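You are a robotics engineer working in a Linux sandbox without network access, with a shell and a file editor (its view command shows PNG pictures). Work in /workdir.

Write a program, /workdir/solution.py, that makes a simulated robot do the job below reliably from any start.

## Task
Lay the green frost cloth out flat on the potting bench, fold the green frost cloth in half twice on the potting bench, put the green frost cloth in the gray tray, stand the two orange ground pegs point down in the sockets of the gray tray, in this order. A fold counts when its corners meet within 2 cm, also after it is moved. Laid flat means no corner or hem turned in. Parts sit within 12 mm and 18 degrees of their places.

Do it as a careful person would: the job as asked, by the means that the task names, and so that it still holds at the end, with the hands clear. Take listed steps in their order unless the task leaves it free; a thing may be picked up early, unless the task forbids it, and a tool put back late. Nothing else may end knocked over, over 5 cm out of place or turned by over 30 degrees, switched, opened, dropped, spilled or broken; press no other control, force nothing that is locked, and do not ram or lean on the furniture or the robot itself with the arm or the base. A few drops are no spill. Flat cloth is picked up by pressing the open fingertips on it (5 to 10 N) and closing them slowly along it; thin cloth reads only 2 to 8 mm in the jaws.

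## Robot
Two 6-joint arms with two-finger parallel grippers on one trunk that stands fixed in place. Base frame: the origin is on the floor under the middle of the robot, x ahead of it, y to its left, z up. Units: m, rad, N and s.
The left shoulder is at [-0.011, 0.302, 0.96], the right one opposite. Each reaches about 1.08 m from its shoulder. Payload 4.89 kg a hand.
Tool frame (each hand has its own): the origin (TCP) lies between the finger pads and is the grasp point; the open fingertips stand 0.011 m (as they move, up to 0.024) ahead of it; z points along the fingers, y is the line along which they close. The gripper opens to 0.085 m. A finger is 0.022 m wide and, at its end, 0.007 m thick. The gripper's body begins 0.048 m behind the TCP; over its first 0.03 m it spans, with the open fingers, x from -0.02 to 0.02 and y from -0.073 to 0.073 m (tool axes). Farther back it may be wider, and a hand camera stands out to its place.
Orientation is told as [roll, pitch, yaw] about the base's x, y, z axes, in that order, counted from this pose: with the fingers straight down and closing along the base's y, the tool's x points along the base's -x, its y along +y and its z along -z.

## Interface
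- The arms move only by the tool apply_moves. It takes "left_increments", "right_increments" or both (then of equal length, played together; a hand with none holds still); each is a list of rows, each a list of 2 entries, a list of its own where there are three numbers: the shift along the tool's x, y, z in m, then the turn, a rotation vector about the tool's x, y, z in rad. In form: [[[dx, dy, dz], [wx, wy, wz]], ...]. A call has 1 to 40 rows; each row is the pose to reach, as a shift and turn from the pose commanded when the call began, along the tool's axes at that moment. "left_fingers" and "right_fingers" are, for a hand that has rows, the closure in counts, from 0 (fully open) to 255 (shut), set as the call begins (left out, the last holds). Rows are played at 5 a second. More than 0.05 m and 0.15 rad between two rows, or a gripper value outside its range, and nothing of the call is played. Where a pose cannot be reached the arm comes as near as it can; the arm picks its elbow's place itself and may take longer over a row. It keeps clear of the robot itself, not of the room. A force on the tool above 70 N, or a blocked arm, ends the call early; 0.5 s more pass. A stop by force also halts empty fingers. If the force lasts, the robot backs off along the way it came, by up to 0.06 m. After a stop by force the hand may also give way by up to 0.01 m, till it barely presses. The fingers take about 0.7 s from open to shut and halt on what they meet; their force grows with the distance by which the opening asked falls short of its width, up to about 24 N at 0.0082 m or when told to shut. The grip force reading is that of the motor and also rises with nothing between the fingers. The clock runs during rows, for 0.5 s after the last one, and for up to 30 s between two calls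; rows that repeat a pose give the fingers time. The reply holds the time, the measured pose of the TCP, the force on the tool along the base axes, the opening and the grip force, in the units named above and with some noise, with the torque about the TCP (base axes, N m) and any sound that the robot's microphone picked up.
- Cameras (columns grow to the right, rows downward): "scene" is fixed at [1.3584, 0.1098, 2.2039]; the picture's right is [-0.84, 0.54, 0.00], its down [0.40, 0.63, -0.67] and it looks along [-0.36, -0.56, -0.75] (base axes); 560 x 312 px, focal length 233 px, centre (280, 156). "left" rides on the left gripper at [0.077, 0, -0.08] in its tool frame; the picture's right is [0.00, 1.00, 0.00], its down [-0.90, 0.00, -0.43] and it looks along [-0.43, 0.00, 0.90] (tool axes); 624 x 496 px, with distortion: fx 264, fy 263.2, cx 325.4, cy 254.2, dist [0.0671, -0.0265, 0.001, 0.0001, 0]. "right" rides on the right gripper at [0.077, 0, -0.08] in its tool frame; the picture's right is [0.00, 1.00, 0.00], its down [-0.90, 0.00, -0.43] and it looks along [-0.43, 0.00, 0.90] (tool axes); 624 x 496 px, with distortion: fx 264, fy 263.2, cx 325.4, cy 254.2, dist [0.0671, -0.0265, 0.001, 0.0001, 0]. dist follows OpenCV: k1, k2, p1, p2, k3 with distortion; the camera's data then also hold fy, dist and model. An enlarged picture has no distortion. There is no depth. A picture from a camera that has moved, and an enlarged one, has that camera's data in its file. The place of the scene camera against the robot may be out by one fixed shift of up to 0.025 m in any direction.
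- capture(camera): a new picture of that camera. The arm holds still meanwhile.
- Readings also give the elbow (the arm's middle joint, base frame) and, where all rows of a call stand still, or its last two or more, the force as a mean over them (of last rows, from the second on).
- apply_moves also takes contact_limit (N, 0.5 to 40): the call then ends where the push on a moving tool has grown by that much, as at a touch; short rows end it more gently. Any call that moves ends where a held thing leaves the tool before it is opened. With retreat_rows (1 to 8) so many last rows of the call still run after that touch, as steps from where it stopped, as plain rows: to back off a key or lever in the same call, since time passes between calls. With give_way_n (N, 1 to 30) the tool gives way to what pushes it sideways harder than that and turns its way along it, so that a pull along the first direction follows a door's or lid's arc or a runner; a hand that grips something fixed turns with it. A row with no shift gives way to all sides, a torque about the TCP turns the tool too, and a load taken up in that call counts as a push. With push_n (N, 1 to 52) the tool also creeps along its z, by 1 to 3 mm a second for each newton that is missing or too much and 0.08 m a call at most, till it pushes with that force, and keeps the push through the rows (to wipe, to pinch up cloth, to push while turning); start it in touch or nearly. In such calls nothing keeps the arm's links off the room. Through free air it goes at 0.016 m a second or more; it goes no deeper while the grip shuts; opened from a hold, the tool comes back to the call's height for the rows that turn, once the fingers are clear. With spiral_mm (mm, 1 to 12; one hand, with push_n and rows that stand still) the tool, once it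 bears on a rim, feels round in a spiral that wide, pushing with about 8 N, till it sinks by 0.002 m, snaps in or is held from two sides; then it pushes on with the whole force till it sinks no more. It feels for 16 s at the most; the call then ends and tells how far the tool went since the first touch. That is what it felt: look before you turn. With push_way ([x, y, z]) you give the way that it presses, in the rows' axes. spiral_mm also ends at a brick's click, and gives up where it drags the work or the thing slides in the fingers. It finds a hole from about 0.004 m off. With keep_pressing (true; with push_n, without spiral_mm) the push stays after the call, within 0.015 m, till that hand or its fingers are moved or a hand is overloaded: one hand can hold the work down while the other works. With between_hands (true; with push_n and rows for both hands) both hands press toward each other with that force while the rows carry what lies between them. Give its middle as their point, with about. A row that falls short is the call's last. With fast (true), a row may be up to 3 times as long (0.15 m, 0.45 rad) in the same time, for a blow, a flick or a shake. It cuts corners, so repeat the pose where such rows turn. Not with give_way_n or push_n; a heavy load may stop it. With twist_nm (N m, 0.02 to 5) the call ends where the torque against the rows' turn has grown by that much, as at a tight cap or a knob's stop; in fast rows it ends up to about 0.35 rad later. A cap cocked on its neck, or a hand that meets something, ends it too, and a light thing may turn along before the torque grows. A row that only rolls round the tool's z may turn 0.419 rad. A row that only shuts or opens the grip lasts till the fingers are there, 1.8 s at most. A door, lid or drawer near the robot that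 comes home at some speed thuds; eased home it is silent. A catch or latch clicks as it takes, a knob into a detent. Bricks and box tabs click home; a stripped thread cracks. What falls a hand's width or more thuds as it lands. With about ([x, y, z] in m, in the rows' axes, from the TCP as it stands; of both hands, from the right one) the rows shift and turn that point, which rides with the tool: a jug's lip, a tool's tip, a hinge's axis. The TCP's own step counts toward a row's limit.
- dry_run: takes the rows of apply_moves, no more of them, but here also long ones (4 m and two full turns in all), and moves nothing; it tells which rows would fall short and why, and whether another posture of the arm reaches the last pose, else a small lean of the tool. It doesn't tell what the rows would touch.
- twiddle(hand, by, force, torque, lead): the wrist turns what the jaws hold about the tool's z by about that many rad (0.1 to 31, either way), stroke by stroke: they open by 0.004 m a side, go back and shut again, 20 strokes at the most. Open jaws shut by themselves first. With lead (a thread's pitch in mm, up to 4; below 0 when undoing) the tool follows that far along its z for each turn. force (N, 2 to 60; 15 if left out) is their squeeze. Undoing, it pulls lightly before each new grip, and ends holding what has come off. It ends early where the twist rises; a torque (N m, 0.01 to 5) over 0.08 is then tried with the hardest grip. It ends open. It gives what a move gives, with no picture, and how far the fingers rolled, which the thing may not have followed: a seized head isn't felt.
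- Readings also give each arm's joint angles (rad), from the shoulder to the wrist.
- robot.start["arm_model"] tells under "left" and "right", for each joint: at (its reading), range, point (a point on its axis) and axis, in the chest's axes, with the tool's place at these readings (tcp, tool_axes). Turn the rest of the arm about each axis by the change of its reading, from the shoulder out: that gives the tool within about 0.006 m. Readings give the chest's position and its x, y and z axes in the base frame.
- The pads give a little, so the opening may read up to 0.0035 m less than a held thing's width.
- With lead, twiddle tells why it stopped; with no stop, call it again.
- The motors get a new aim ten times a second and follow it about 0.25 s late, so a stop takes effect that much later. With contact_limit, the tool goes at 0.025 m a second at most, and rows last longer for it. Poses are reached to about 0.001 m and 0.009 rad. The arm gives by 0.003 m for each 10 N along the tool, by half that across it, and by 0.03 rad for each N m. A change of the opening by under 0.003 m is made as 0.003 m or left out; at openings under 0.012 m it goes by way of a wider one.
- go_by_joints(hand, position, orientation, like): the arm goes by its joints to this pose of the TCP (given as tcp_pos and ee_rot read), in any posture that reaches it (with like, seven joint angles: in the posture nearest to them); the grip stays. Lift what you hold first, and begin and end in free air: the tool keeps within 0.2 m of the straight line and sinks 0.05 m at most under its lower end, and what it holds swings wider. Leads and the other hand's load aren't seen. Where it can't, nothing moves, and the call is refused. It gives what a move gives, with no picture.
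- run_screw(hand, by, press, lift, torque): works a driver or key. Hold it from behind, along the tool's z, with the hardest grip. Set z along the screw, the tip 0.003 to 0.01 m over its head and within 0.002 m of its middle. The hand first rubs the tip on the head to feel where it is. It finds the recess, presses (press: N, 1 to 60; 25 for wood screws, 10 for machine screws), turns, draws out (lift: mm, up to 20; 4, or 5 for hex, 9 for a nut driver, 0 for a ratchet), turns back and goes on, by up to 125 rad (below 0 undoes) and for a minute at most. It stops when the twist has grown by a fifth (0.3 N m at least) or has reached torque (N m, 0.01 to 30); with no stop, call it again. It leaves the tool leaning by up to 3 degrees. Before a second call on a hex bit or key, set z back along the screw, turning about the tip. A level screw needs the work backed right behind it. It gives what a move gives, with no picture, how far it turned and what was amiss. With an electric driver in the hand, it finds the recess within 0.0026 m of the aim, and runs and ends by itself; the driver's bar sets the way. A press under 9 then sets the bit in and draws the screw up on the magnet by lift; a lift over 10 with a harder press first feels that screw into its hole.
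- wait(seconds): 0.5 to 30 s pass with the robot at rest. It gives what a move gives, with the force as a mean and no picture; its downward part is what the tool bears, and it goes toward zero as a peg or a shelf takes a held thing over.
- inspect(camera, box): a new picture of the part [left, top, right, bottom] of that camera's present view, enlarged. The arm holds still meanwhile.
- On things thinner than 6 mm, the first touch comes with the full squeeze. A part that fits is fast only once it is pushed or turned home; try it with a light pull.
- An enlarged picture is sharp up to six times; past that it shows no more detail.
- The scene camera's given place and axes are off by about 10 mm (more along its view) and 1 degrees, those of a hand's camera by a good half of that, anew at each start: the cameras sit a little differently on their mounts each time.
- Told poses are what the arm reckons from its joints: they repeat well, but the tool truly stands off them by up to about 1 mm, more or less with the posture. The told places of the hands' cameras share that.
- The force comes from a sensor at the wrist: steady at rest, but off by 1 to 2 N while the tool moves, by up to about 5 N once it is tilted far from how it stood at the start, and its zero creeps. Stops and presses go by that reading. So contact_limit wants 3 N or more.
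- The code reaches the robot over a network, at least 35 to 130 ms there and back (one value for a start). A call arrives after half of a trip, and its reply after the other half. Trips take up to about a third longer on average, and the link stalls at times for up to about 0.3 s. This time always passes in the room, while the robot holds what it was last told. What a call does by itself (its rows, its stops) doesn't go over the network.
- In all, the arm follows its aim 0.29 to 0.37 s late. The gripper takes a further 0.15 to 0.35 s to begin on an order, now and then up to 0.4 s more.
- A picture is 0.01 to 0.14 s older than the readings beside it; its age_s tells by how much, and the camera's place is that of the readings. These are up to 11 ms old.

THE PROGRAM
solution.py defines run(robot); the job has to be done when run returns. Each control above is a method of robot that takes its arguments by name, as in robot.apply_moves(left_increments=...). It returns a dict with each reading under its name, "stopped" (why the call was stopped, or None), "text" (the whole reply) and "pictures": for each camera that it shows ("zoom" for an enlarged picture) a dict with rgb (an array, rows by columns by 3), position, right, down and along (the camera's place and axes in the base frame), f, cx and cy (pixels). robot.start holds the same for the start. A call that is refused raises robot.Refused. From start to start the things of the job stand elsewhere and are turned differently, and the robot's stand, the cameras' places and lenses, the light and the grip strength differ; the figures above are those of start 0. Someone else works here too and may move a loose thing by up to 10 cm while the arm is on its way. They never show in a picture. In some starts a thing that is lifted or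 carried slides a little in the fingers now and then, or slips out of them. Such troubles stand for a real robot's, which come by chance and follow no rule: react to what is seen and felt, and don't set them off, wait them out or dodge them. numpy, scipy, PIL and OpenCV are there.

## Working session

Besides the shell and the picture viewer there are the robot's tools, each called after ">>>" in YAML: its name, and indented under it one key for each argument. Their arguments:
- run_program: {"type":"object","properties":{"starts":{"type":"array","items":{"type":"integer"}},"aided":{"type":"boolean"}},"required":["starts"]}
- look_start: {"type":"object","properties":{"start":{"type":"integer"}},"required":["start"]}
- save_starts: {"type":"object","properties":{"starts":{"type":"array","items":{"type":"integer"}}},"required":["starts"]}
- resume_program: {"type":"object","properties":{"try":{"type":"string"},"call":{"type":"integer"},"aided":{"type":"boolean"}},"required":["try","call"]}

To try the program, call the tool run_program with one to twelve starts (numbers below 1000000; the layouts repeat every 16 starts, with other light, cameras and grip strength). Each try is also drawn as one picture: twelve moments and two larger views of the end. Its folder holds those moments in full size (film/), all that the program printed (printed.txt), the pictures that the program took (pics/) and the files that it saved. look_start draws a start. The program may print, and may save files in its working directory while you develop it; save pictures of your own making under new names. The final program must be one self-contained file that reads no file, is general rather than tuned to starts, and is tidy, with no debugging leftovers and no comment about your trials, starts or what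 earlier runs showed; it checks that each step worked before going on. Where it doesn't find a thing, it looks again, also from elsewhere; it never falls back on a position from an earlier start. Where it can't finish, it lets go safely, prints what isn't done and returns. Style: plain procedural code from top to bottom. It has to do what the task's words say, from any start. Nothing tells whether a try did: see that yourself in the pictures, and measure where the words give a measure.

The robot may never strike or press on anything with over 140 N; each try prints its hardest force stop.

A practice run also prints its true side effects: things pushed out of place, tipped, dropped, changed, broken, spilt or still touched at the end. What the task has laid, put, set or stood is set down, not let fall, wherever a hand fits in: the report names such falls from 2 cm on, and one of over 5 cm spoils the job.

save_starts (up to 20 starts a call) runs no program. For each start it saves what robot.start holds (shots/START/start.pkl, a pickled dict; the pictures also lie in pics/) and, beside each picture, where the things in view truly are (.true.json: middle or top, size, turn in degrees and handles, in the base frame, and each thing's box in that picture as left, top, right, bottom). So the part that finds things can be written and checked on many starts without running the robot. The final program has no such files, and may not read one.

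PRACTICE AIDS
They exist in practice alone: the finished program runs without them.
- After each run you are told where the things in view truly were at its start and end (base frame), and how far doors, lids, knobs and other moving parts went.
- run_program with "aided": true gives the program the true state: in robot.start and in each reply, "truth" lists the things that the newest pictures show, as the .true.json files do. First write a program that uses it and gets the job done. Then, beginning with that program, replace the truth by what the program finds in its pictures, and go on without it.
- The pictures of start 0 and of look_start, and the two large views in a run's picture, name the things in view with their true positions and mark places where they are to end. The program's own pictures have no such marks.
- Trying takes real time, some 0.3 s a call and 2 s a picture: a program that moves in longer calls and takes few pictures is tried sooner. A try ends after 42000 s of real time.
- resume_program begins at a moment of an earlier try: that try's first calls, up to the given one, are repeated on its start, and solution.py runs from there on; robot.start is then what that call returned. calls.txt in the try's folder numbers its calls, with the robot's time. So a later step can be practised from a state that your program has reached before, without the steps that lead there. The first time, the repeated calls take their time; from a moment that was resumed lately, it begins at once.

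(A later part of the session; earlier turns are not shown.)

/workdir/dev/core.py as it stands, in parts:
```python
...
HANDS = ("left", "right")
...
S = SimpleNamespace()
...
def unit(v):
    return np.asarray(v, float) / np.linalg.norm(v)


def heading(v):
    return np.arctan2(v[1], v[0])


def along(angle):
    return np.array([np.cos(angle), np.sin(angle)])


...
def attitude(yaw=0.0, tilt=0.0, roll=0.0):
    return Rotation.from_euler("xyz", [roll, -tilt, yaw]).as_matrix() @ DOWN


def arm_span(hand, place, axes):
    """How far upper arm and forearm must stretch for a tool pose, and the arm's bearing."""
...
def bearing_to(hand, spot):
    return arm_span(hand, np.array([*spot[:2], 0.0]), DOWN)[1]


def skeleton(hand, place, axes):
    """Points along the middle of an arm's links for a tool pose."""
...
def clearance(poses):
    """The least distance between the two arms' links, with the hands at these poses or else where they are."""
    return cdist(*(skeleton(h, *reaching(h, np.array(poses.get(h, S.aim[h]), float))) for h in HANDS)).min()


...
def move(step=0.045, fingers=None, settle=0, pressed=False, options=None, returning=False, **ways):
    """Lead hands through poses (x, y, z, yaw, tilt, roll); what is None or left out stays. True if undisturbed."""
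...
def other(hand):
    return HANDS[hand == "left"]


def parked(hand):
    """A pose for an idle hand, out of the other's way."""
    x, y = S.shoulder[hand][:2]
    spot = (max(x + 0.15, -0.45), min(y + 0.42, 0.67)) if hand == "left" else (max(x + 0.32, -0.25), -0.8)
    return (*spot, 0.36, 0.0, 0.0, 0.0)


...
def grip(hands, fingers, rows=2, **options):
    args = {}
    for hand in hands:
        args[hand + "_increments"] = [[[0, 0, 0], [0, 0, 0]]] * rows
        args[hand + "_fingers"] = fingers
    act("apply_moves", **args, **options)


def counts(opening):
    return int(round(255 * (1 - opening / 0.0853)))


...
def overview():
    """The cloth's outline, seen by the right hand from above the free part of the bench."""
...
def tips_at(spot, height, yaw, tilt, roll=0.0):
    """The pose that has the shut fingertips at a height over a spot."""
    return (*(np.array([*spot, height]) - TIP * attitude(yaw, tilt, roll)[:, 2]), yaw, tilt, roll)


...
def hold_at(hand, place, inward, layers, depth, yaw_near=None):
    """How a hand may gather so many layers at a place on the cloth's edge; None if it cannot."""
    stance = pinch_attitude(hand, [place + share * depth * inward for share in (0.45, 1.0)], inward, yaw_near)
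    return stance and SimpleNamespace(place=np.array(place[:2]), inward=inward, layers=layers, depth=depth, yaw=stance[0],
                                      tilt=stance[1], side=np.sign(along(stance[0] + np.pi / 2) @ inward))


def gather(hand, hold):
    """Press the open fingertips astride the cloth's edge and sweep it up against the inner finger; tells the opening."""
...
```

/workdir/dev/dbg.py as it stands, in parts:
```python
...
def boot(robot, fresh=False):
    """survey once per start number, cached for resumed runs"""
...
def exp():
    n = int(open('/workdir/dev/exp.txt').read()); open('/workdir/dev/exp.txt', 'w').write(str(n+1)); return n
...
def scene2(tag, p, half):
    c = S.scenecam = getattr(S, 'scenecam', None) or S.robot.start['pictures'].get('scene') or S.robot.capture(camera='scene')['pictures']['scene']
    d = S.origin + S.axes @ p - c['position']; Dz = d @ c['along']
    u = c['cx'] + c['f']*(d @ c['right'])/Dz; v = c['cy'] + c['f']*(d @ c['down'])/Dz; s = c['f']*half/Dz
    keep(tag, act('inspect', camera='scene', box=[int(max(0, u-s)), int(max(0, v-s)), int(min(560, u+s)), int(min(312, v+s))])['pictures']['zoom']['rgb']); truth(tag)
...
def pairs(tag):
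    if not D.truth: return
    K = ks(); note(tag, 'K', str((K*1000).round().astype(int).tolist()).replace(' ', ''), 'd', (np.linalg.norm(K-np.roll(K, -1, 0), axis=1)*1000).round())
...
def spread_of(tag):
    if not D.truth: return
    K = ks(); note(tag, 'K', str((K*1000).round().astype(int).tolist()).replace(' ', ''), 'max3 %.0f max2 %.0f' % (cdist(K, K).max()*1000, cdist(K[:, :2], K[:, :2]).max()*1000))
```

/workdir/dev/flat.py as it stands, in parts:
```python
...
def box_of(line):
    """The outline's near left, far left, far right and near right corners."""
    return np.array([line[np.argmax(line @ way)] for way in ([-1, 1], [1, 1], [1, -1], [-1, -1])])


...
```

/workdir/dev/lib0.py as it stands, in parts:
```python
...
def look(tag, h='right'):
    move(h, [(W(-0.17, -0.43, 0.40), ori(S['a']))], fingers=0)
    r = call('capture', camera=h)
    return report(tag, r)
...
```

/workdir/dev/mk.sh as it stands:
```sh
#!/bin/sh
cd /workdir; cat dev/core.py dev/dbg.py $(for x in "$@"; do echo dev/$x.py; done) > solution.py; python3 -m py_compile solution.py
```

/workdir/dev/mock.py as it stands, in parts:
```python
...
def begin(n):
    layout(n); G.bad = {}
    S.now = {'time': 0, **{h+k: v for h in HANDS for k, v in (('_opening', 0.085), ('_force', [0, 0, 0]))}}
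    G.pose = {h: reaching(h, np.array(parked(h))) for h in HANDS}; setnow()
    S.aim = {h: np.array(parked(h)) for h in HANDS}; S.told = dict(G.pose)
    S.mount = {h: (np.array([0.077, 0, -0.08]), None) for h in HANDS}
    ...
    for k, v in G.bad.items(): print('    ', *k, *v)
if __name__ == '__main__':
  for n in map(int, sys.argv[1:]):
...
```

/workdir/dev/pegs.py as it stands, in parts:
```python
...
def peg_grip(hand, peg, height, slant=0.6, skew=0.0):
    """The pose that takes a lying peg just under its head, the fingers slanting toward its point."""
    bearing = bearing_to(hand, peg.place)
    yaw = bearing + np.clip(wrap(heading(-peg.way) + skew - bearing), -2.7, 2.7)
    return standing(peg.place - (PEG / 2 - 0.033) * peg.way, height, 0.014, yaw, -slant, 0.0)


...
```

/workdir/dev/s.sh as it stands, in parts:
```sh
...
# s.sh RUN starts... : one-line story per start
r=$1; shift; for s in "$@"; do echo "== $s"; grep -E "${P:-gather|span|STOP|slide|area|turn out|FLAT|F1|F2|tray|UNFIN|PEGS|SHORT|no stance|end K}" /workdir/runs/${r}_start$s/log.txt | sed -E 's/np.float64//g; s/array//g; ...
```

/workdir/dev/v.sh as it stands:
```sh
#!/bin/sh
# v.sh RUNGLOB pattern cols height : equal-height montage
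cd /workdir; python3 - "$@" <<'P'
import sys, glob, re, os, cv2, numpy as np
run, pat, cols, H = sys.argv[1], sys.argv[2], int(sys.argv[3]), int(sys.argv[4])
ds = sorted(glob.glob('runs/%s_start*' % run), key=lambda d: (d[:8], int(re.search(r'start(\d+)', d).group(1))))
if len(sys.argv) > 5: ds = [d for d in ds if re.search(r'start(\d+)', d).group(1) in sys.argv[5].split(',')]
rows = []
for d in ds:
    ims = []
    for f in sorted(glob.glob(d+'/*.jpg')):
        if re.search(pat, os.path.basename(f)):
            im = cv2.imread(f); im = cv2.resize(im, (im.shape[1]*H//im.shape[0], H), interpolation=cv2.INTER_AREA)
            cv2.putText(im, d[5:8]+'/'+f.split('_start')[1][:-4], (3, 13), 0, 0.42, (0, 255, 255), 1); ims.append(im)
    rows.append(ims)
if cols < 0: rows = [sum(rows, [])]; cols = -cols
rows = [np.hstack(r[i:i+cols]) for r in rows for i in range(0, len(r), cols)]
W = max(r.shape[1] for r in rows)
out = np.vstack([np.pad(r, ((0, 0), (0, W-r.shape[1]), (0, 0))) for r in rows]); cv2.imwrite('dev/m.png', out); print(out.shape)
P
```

View /workdir/dev/m.png

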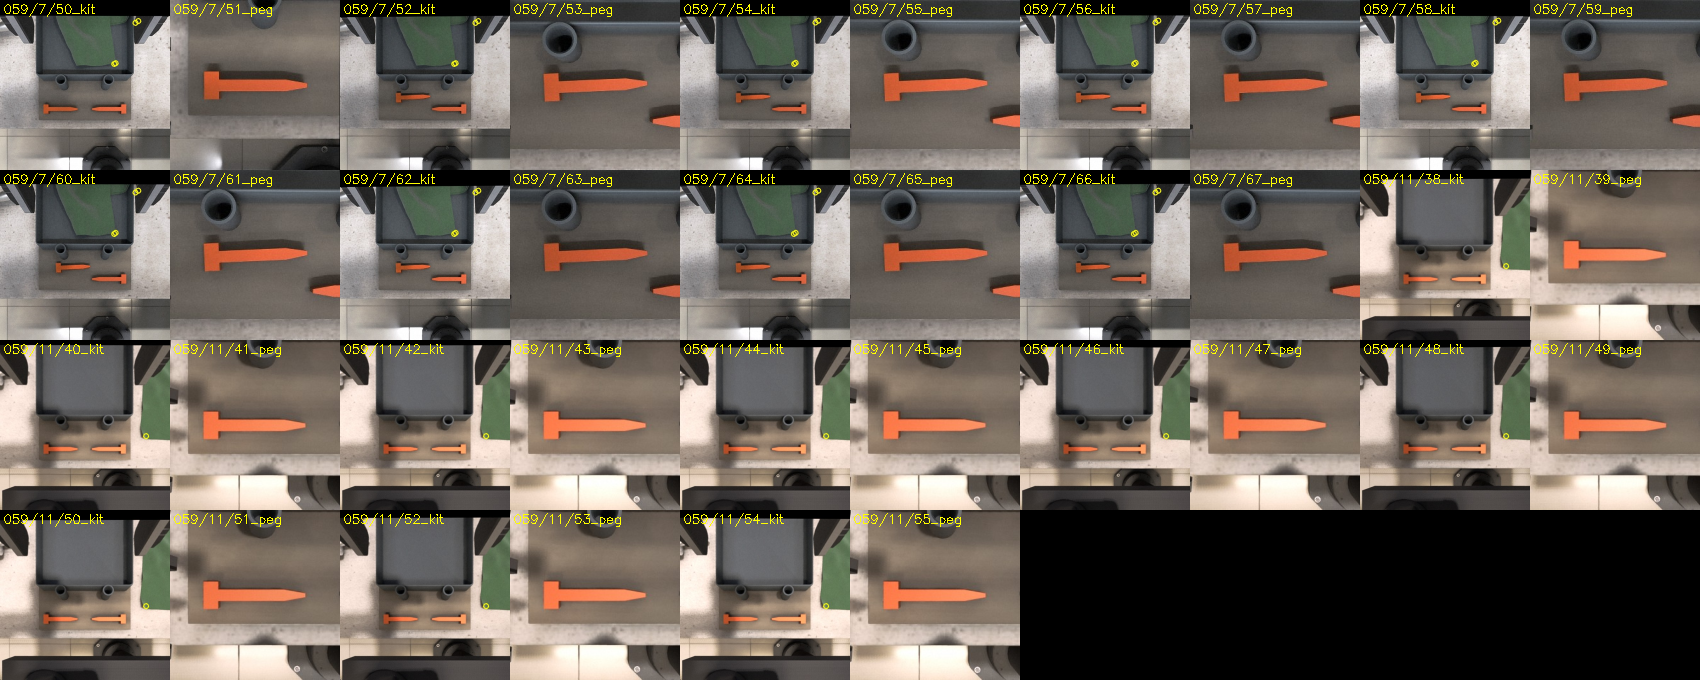

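```bash
cd /workdir; awk '$1>376 && $1<465' runs/059_start1/log.txt | cut -c1-250 | head -20; ls runs/059_start1/*.jpg | tail -16 | xargs -n1 basename | tr '\n' ' '; cat > dev/t8.py <<'E'
import sys; sys.argv=sys.argv[:1]
exec(open('/workdir/dev/mock.py').read().split("if __name__")[0])
for n in (11,1):
  begin(n)
  for y in (0.068,-0.068):
    peg=SimpleNamespace(place=np.array([-0.226,y]), way=np.array([0,-np.sign(y)]))
    for h in HANDS:
        out=[]
        for sl in (0.6,0.75,0.5,0.3,0.0):
            p=peg_grip(h,peg,0.01,sl,0); a=attitude(*p[3:]); L=skeleton(h,np.array(p[:3]),a)
            out.append((sl, round(arm_span(h,np.array(p[:3]),a)[0],3), round(cdist(L[60:],L[:20]).min(),3), round(np.hypot(*(L[60]-L[0])[:2]),3)))
        print(n,y,h,str(out).replace('np.float64',''), round(p[3]-bearing_to(h,peg.place),2), round(clearance({h:p, other(h):parked(other(h))}),3))
E
python3 dev/t8.py
```

```text
  378 seated [-0.1541  0.0606  0.0166] 0.0107
  384 heads [np.float64(0.76), np.float64(0.0)]
  400 heads [np.float64(0.76), np.float64(0.0)]
  416 heads [np.float64(0.76), np.float64(0.0)]
  432 heads [np.float64(0.77), np.float64(0.0)]
  447 heads [np.float64(0.75), np.float64(0.0)]
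  462 peg grip right (0.6, 0.0) [-0.224  -0.0683] [0.009 1.   ] level 0.0129 0.0107
40_over.jpg 41_kit.jpg 42_peg.jpg 43_hand.jpg 44_kit.jpg 45_peg.jpg 46_kit.jpg 47_peg.jpg 48_kit.jpg 49_peg.jpg 50_kit.jpg 51_peg.jpg 52_kit.jpg 53_peg.jpg 54_hand.jpg 55_kit.jpg 11 0.068 left [(0.6, (0.181), (0.139), (0.255)), (0.75, (0.195), (0.139), (0.27)), (0.5, (0.173), (0.141), (0.245)), (0.3, (0.158), (0.15), (0.232)), (0.0, (0.146), (0.18), (0.231))] 1.18 0.427
11 0.068 right [(0.6, (0.896), (0.453), (0.98)), (0.75, (0.934), (0.465), (1.01)), (0.5, (0.87), (0.444), (0.958)), (0.3, (0.816), (0.437), (0.911)), (0.0, (0.733), (0.488), (0.835))] 0.45 0.093
11 -0.068 left [(0.6, (0.327), (0.326), (0.42)), (0.75, (0.357), (0.338), (0.447)), (0.5, (0.307), (0.318), (0.402)), (0.3, (0.267), (0.302), (0.362)), (0.0, (0.209), (0.269), (0.305))] -1.35 0.51
11 -0.068 right [(0.6, (0.433), (0.403), (0.538)), (0.75, (0.409), (0.375), (0.51)), (0.5, (0.453), (0.421), (0.558)), (0.3, (0.498), (0.449), (0.603)), (0.0, (0.575), (0.477), (0.677))] -2.61 0.199
1 0.068 left [(0.6, (0.753), (0.492), (0.855)), (0.75, (0.759), (0.49), (0.86)), (0.5, (0.749), (0.491), (0.851)), (0.3, (0.744), (0.49), (0.845)), (0.0, (0.741), (0.488), (0.842))] 1.44 0.484
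1 0.068 right [(0.6, (0.693), (0.474), (0.778)), (0.75, (0.729), (0.444), (0.808)), (0.5, (0.668), (0.486), (0.757)), (0.3, (0.616), (0.489), (0.711)), (0.0, (0.536), (0.474), (0.638))] 0.63 0.52
1 -0.068 left [(0.6, (0.798), (0.491), (0.902)), (0.75, (0.81), (0.485), (0.914)), (0.5, (0.791), (0.492), (0.894)), (0.3, (0.777), (0.491), (0.879)), (0.0, (0.758), (0.49), (0.86))] -1.54 0.341
1 -0.068 right [(0.6, (0.251), (0.314), (0.368)), (0.75, (0.224), (0.285), (0.345)), (0.5, (0.271), (0.334), (0.385)), (0.3, (0.316), (0.371), (0.423)), (0.0, (0.388), (0.424), (0.489))] -2.35 0.572
```

```bash
cd /workdir; cat >> dev/t8.py <<'E'
begin(11); peg=SimpleNamespace(place=np.array([-0.226,0.068]), way=np.array([0,-1.0]))
p=peg_grip('left',peg,0.01,0.6,0); a=attitude(*p[3:]); L=skeleton('left',np.array(p[:3]),a); d=cdist(L[60:],L[:20]); print(d.min(1), d.argmin(1), L[[0,9,19,60,69]])
for sk in (-0.4,-0.2,0.2,0.4):
    p=peg_grip('left',peg,0.01,0.6,sk); a=attitude(*p[3:]); L=skeleton('left',np.array(p[:3]),a); print(sk, cdist(L[60:],L[:20]).min(1)[[0,4,9]], arm_span('left',np.array(p[:3]),a)[0])
E
python3 dev/t8.py | tail -10; grep -n -E "40[0-9]\.[0-9] s|39[0-9]\.[0-9] s" runs/059_start7/calls.txt | head -12;  grep -E "peg|seat|SHORT" runs/035_start11/log.txt old/035_start11/log.txt 2>/dev/null | cut -c1-150 | head
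```

```text
1 -0.068 right [(0.6, (0.251), (0.314), (0.368)), (0.75, (0.224), (0.285), (0.345)), (0.5, (0.271), (0.334), (0.385)), (0.3, (0.316), (0.371), (0.423)), (0.0, (0.388), (0.424), (0.489))] -2.35 0.572
[0.229 0.214 0.2   0.186 0.174 0.163 0.154 0.146 0.141 0.139] [9 9 9 9 9 9 9 9 9 9] [[-0.454  0.12   0.16 ]
 [-0.34   0.049  0.16 ]
 [-0.421 -0.082  0.556]
 [-0.226  0.233  0.236]
 [-0.226  0.111  0.111]]
-0.4 [0.283 0.224 0.173] 0.2285871844781766
-0.2 [0.258 0.201 0.156] 0.20554950036085326
0.2 [0.198 0.144 0.121] 0.15651619421996776
0.4 [0.164 0.111 0.105] 0.13500576673329032
210:210 393.0 s apply_moves
211:211 393.1 s inspect
212:212 394.8 s apply_moves
213:213 396.1 s apply_moves
214:214 397.5 s apply_moves
215:215 399.5 s apply_moves
216:216 401.4 s apply_moves
217:217 403.4 s apply_moves
218:218 404.7 s apply_moves
runs/035_start11/log.txt:   18 peg grip left [-0.2257 -0.0627] [0.005 1.   ] level 0.0156 0.0107
runs/035_start11/log.txt:   25 seat open 0.17 [[-206,-282,-1],[-252,-407,12],[-39,-492,-1],[-148,-323,57]]
runs/035_start11/log.txt:   29 seated [-0.2093 -0.0522  0.0169] 0.0107 [0.2, 0.2, 0.1]
runs/035_start11/log.txt:   44 peg grip left [-0.207  -0.0043] [-0.821 -0.57 ] level 0.0240 0.0107
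runs/035_start11/log.txt:   50 seat open 0.17 [[-206,-282,-1],[-252,-407,12],[-39,-492,-1],[-148,-323,57]]
runs/035_start11/log.txt:   54 seated [-0.2183  0.045   0.0235] 0.0111 [0.4, -0.1, 0.0]
runs/035_start11/log.txt:   60   SHORT {'left': (array([-0.21,  0.11,  0.25]), array([-0.3       ,  0.32088394,  0.36      ,  0.        ,  0.        ,
```

```bash
cd /workdir; cat > dev/x21.py <<'E'


def run(robot):
    boot(robot); D.t0 = S.now['time']
    depth, rolls, high, wide, short, sweep = eval(open('/workdir/dev/plan.txt').read())[exp()]
    line = overview(); pairs('F1')
    near_left, far_left, far_right, near_right = box_of(line)
    start, end = near_right + 0.105 * unit(far_right - near_right), near_left + 0.105 * unit(far_left - near_left)
    hold = hold_at("right", start, along(heading(far_right - near_right) + np.pi / 2), 2, depth, yaw_near=0.0)
    gather("right", hold)
    length, way = np.linalg.norm(end - start) - short, unit(end - start); yaw = heading(way) - np.pi / 2
    arc = (0.056, 0.045), (0.1, 0.11), (0.17, 0.16), (0.26, 0.17), (0.33, 0.13), (length - 0.02, 0.07), (length, high)
    move(right=[tips_at(start + run * way, height, yaw, 0.0, roll) for (run, height), roll in list(zip(arc, rolls))[:4]], step=0.025, settle=1)
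    scene2('mid', [-0.13, -0.36, 0.08], 0.22)
    move(right=[tips_at(start + run * way, height, yaw, 0.0, roll) for (run, height), roll in list(zip(arc, rolls))[4:]], step=0.025, settle=1)
    scene2('low', [-0.13, -0.3, 0.03], 0.18)
    grip(['right'], counts(wide), rows=3)
    scene2('rel', [-0.13, -0.3, 0.03], 0.18)
    move(right=[tips_at(start + (length + sweep) * way, high + dz, yaw, 0.0, rolls[-1]) for dz in (0.02, 0.12)], step=0.025)
    line = overview(); spread_of('F2')
    look('right', line.mean(0), 0.16, 'p2', 0.33)
E
cat > dev/plan.txt <<'E'
[(0.056, (0.15, 0.2, 0, -0.3, -0.55, -0.75, -0.75), 0.03, 0.04, 0.062, 0.03),
]
E
echo 0 > dev/exp.txt; dev/mk.sh flat x21
```

```text
(no output)
```

>>> resume_program:
  try: "059_start7"
  call: 211
  aided: true

```text
start 7: the program ran to its end; ended at 423 s after 21 calls; force stops 0; side effects: none; picture: runs/060_start7/film.png
truly, at the start (base frame, m): green frost cloth middle [0.577, -0.203, 0.823], its own corners [[0.554, -0.091, 0.801], [0.471, -0.19, 0.806], [0.66, -0.313, 0.801], [0.695, -0.164, 0.801]], 23% lying open; gray tray top [0.714, 0.2, 0.817], turned -90.0 degrees; orange ground peg middle [0.487, 0.268, 0.82], turned 180.0 degrees; orange ground peg middle [0.487, 0.132, 0.82], turned 0.0 degrees; frost kit board middle [0.662, 0.2, 0.806], turned -90.0 degrees; gray tray middle [0.701, 0.2, 0.838], turned -90.0 degrees; small spray bottle middle [0.77, -0.585, 0.912], turned 110.0 degrees
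truly, at the end (base frame, m): green frost cloth middle [0.569, -0.1, 0.804], its own corners [[0.48, 0.005, 0.818], [0.479, 0.013, 0.814], [0.478, -0.017, 0.821], [0.48, -0.014, 0.808]], 27% lying open; gray tray top [0.714, 0.201, 0.817], turned -90.0 degrees; orange ground peg middle [0.487, 0.268, 0.82], turned 180.0 degrees; orange ground peg middle [0.487, 0.132, 0.82], turned 0.0 degrees; gray tray middle [0.701, 0.201, 0.838], turned -90.0 degrees; frost kit board middle [0.662, 0.2, 0.806], turned -90.0 degrees
```

```bash
cd /workdir; cut -c1-150 runs/060_start7/log.txt; dev/v.sh 060 'mid|low|rel|p2' 4 380
```

```text
  395 over open 0.5 [[-231,-196,20],[-232,-187,15],[-219,-632,1],[-216,-624,13]]
  395 F1 K [[-231,-196,20],[-232,-187,15],[-219,-632,1],[-216,-624,13]] d [ 10. 445.  15. 428.]
  407    gather right 0.056 [5, 8, 6, 10] 0.0073 k3 99
  411 mid open 0.28 [[-231,-196,20],[-232,-187,15],[-187,-419,136],[-200,-416,148]]
  414 low open 0.26 [[-231,-196,20],[-232,-187,15],[-217,-281,14],[-225,-265,28]]
  416 rel open 0.26 [[-231,-196,20],[-232,-187,15],[-217,-283,8],[-221,-268,24]]
  420 over open 0.27 [[-231,-195,18],[-232,-187,14],[-233,-217,21],[-231,-214,8]]
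  420 F2 K [[-231,-195,18],[-232,-187,14],[-233,-217,21],[-231,-214,8]] max3 31 max2 30
(380, 2426, 3)
```

View /workdir/dev/m.png

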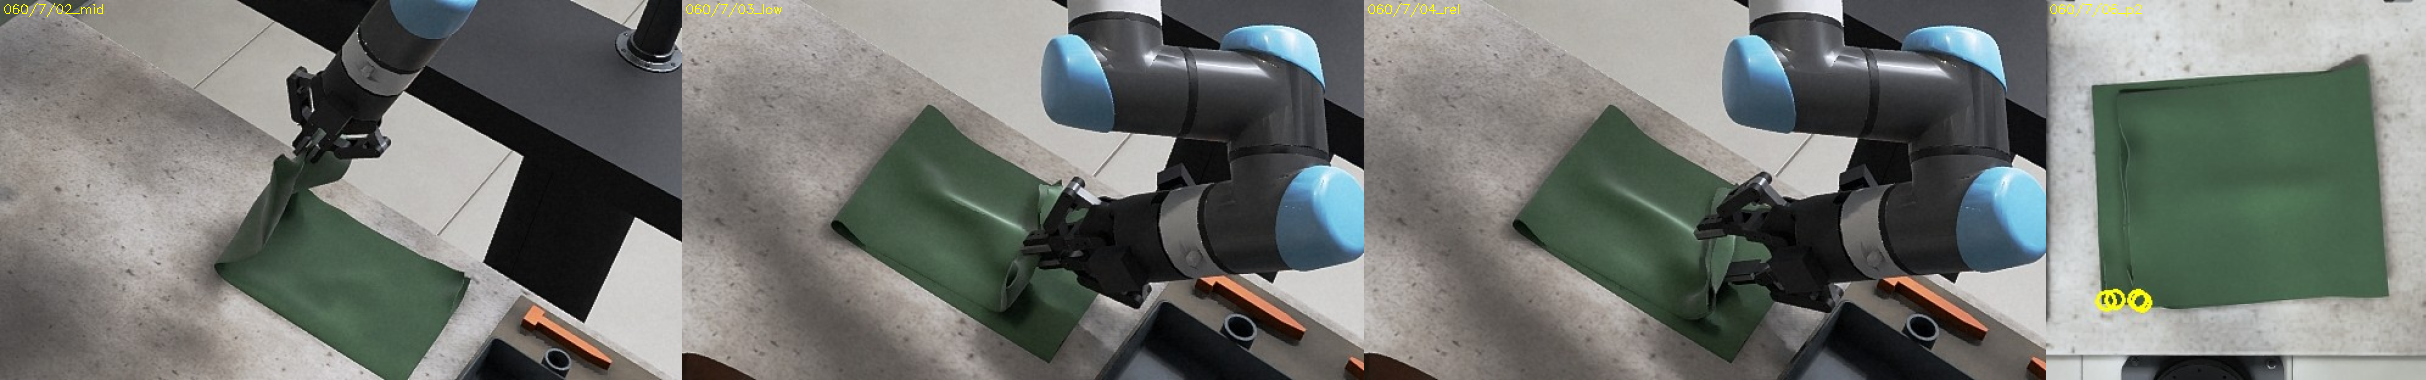

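```bash
cd /workdir; ls; ls dev; wc -l dev/*.py
```

```text
__pycache__
dev
old
pics
runs
shots
solution.py
start0
cal
cal.py
core.py
dbg.py
e1.py
e10.py
e2.py
e3.py
e4.py
e5.py
e6.py
e7.py
e8.py
e9.py
exp.txt
flat.py
flat_old.py
fold.py
fold_old.py
geo.py
kin.py
l.sh
left.png
lib0.py
lib1.py
m.png
main.py
mk.sh
mock.py
montage.py
pegs.py
plan.txt
right.png
s.sh
scene.png
show.py
t1.py
t2.py
t3.py
t4.py
t5.py
t6.py
t7.py
t8.py
v.sh
x1.py
x10.py
x11.py
x12.py
x13.py
x14.py
x15.py
x16.py
x17.py
x18.py
x19.py
x2.py
x20.py
x21.py
x3.py
x4.py
x5.py
x6.py
x7.py
x8.py
x9.py
    56 dev/cal.py
   603 dev/core.py
    77 dev/dbg.py
    23 dev/e1.py
    14 dev/e10.py
    14 dev/e2.py
    23 dev/e3.py
    32 dev/e4.py
    39 dev/e5.py
    24 dev/e6.py
    10 dev/e7.py
    33 dev/e8.py
    13 dev/e9.py
   399 dev/flat.py
   229 dev/flat_old.py
    72 dev/fold.py
    68 dev/fold_old.py
    18 dev/geo.py
    30 dev/kin.py
    78 dev/lib0.py
   158 dev/lib1.py
    26 dev/main.py
    90 dev/mock.py
    17 dev/montage.py
   113 dev/pegs.py
     9 dev/show.py
    16 dev/t1.py
    32 dev/t2.py
    14 dev/t3.py
    15 dev/t4.py
    12 dev/t5.py
    24 dev/t6.py
    16 dev/t7.py
    16 dev/t8.py
    24 dev/x1.py
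     2 dev/x10.py
     2 dev/x11.py
    49 dev/x12.py
    17 dev/x13.py
    12 dev/x14.py
    21 dev/x15.py
    20 dev/x16.py
    26 dev/x17.py
    34 dev/x18.py
    17 dev/x19.py
    48 dev/x2.py
    27 dev/x20.py
    21 dev/x21.py
    28 dev/x3.py
    38 dev/x4.py
    33 dev/x5.py
    18 dev/x6.py
    18 dev/x7.py
    25 dev/x8.py
    14 dev/x9.py
  2907 total
```

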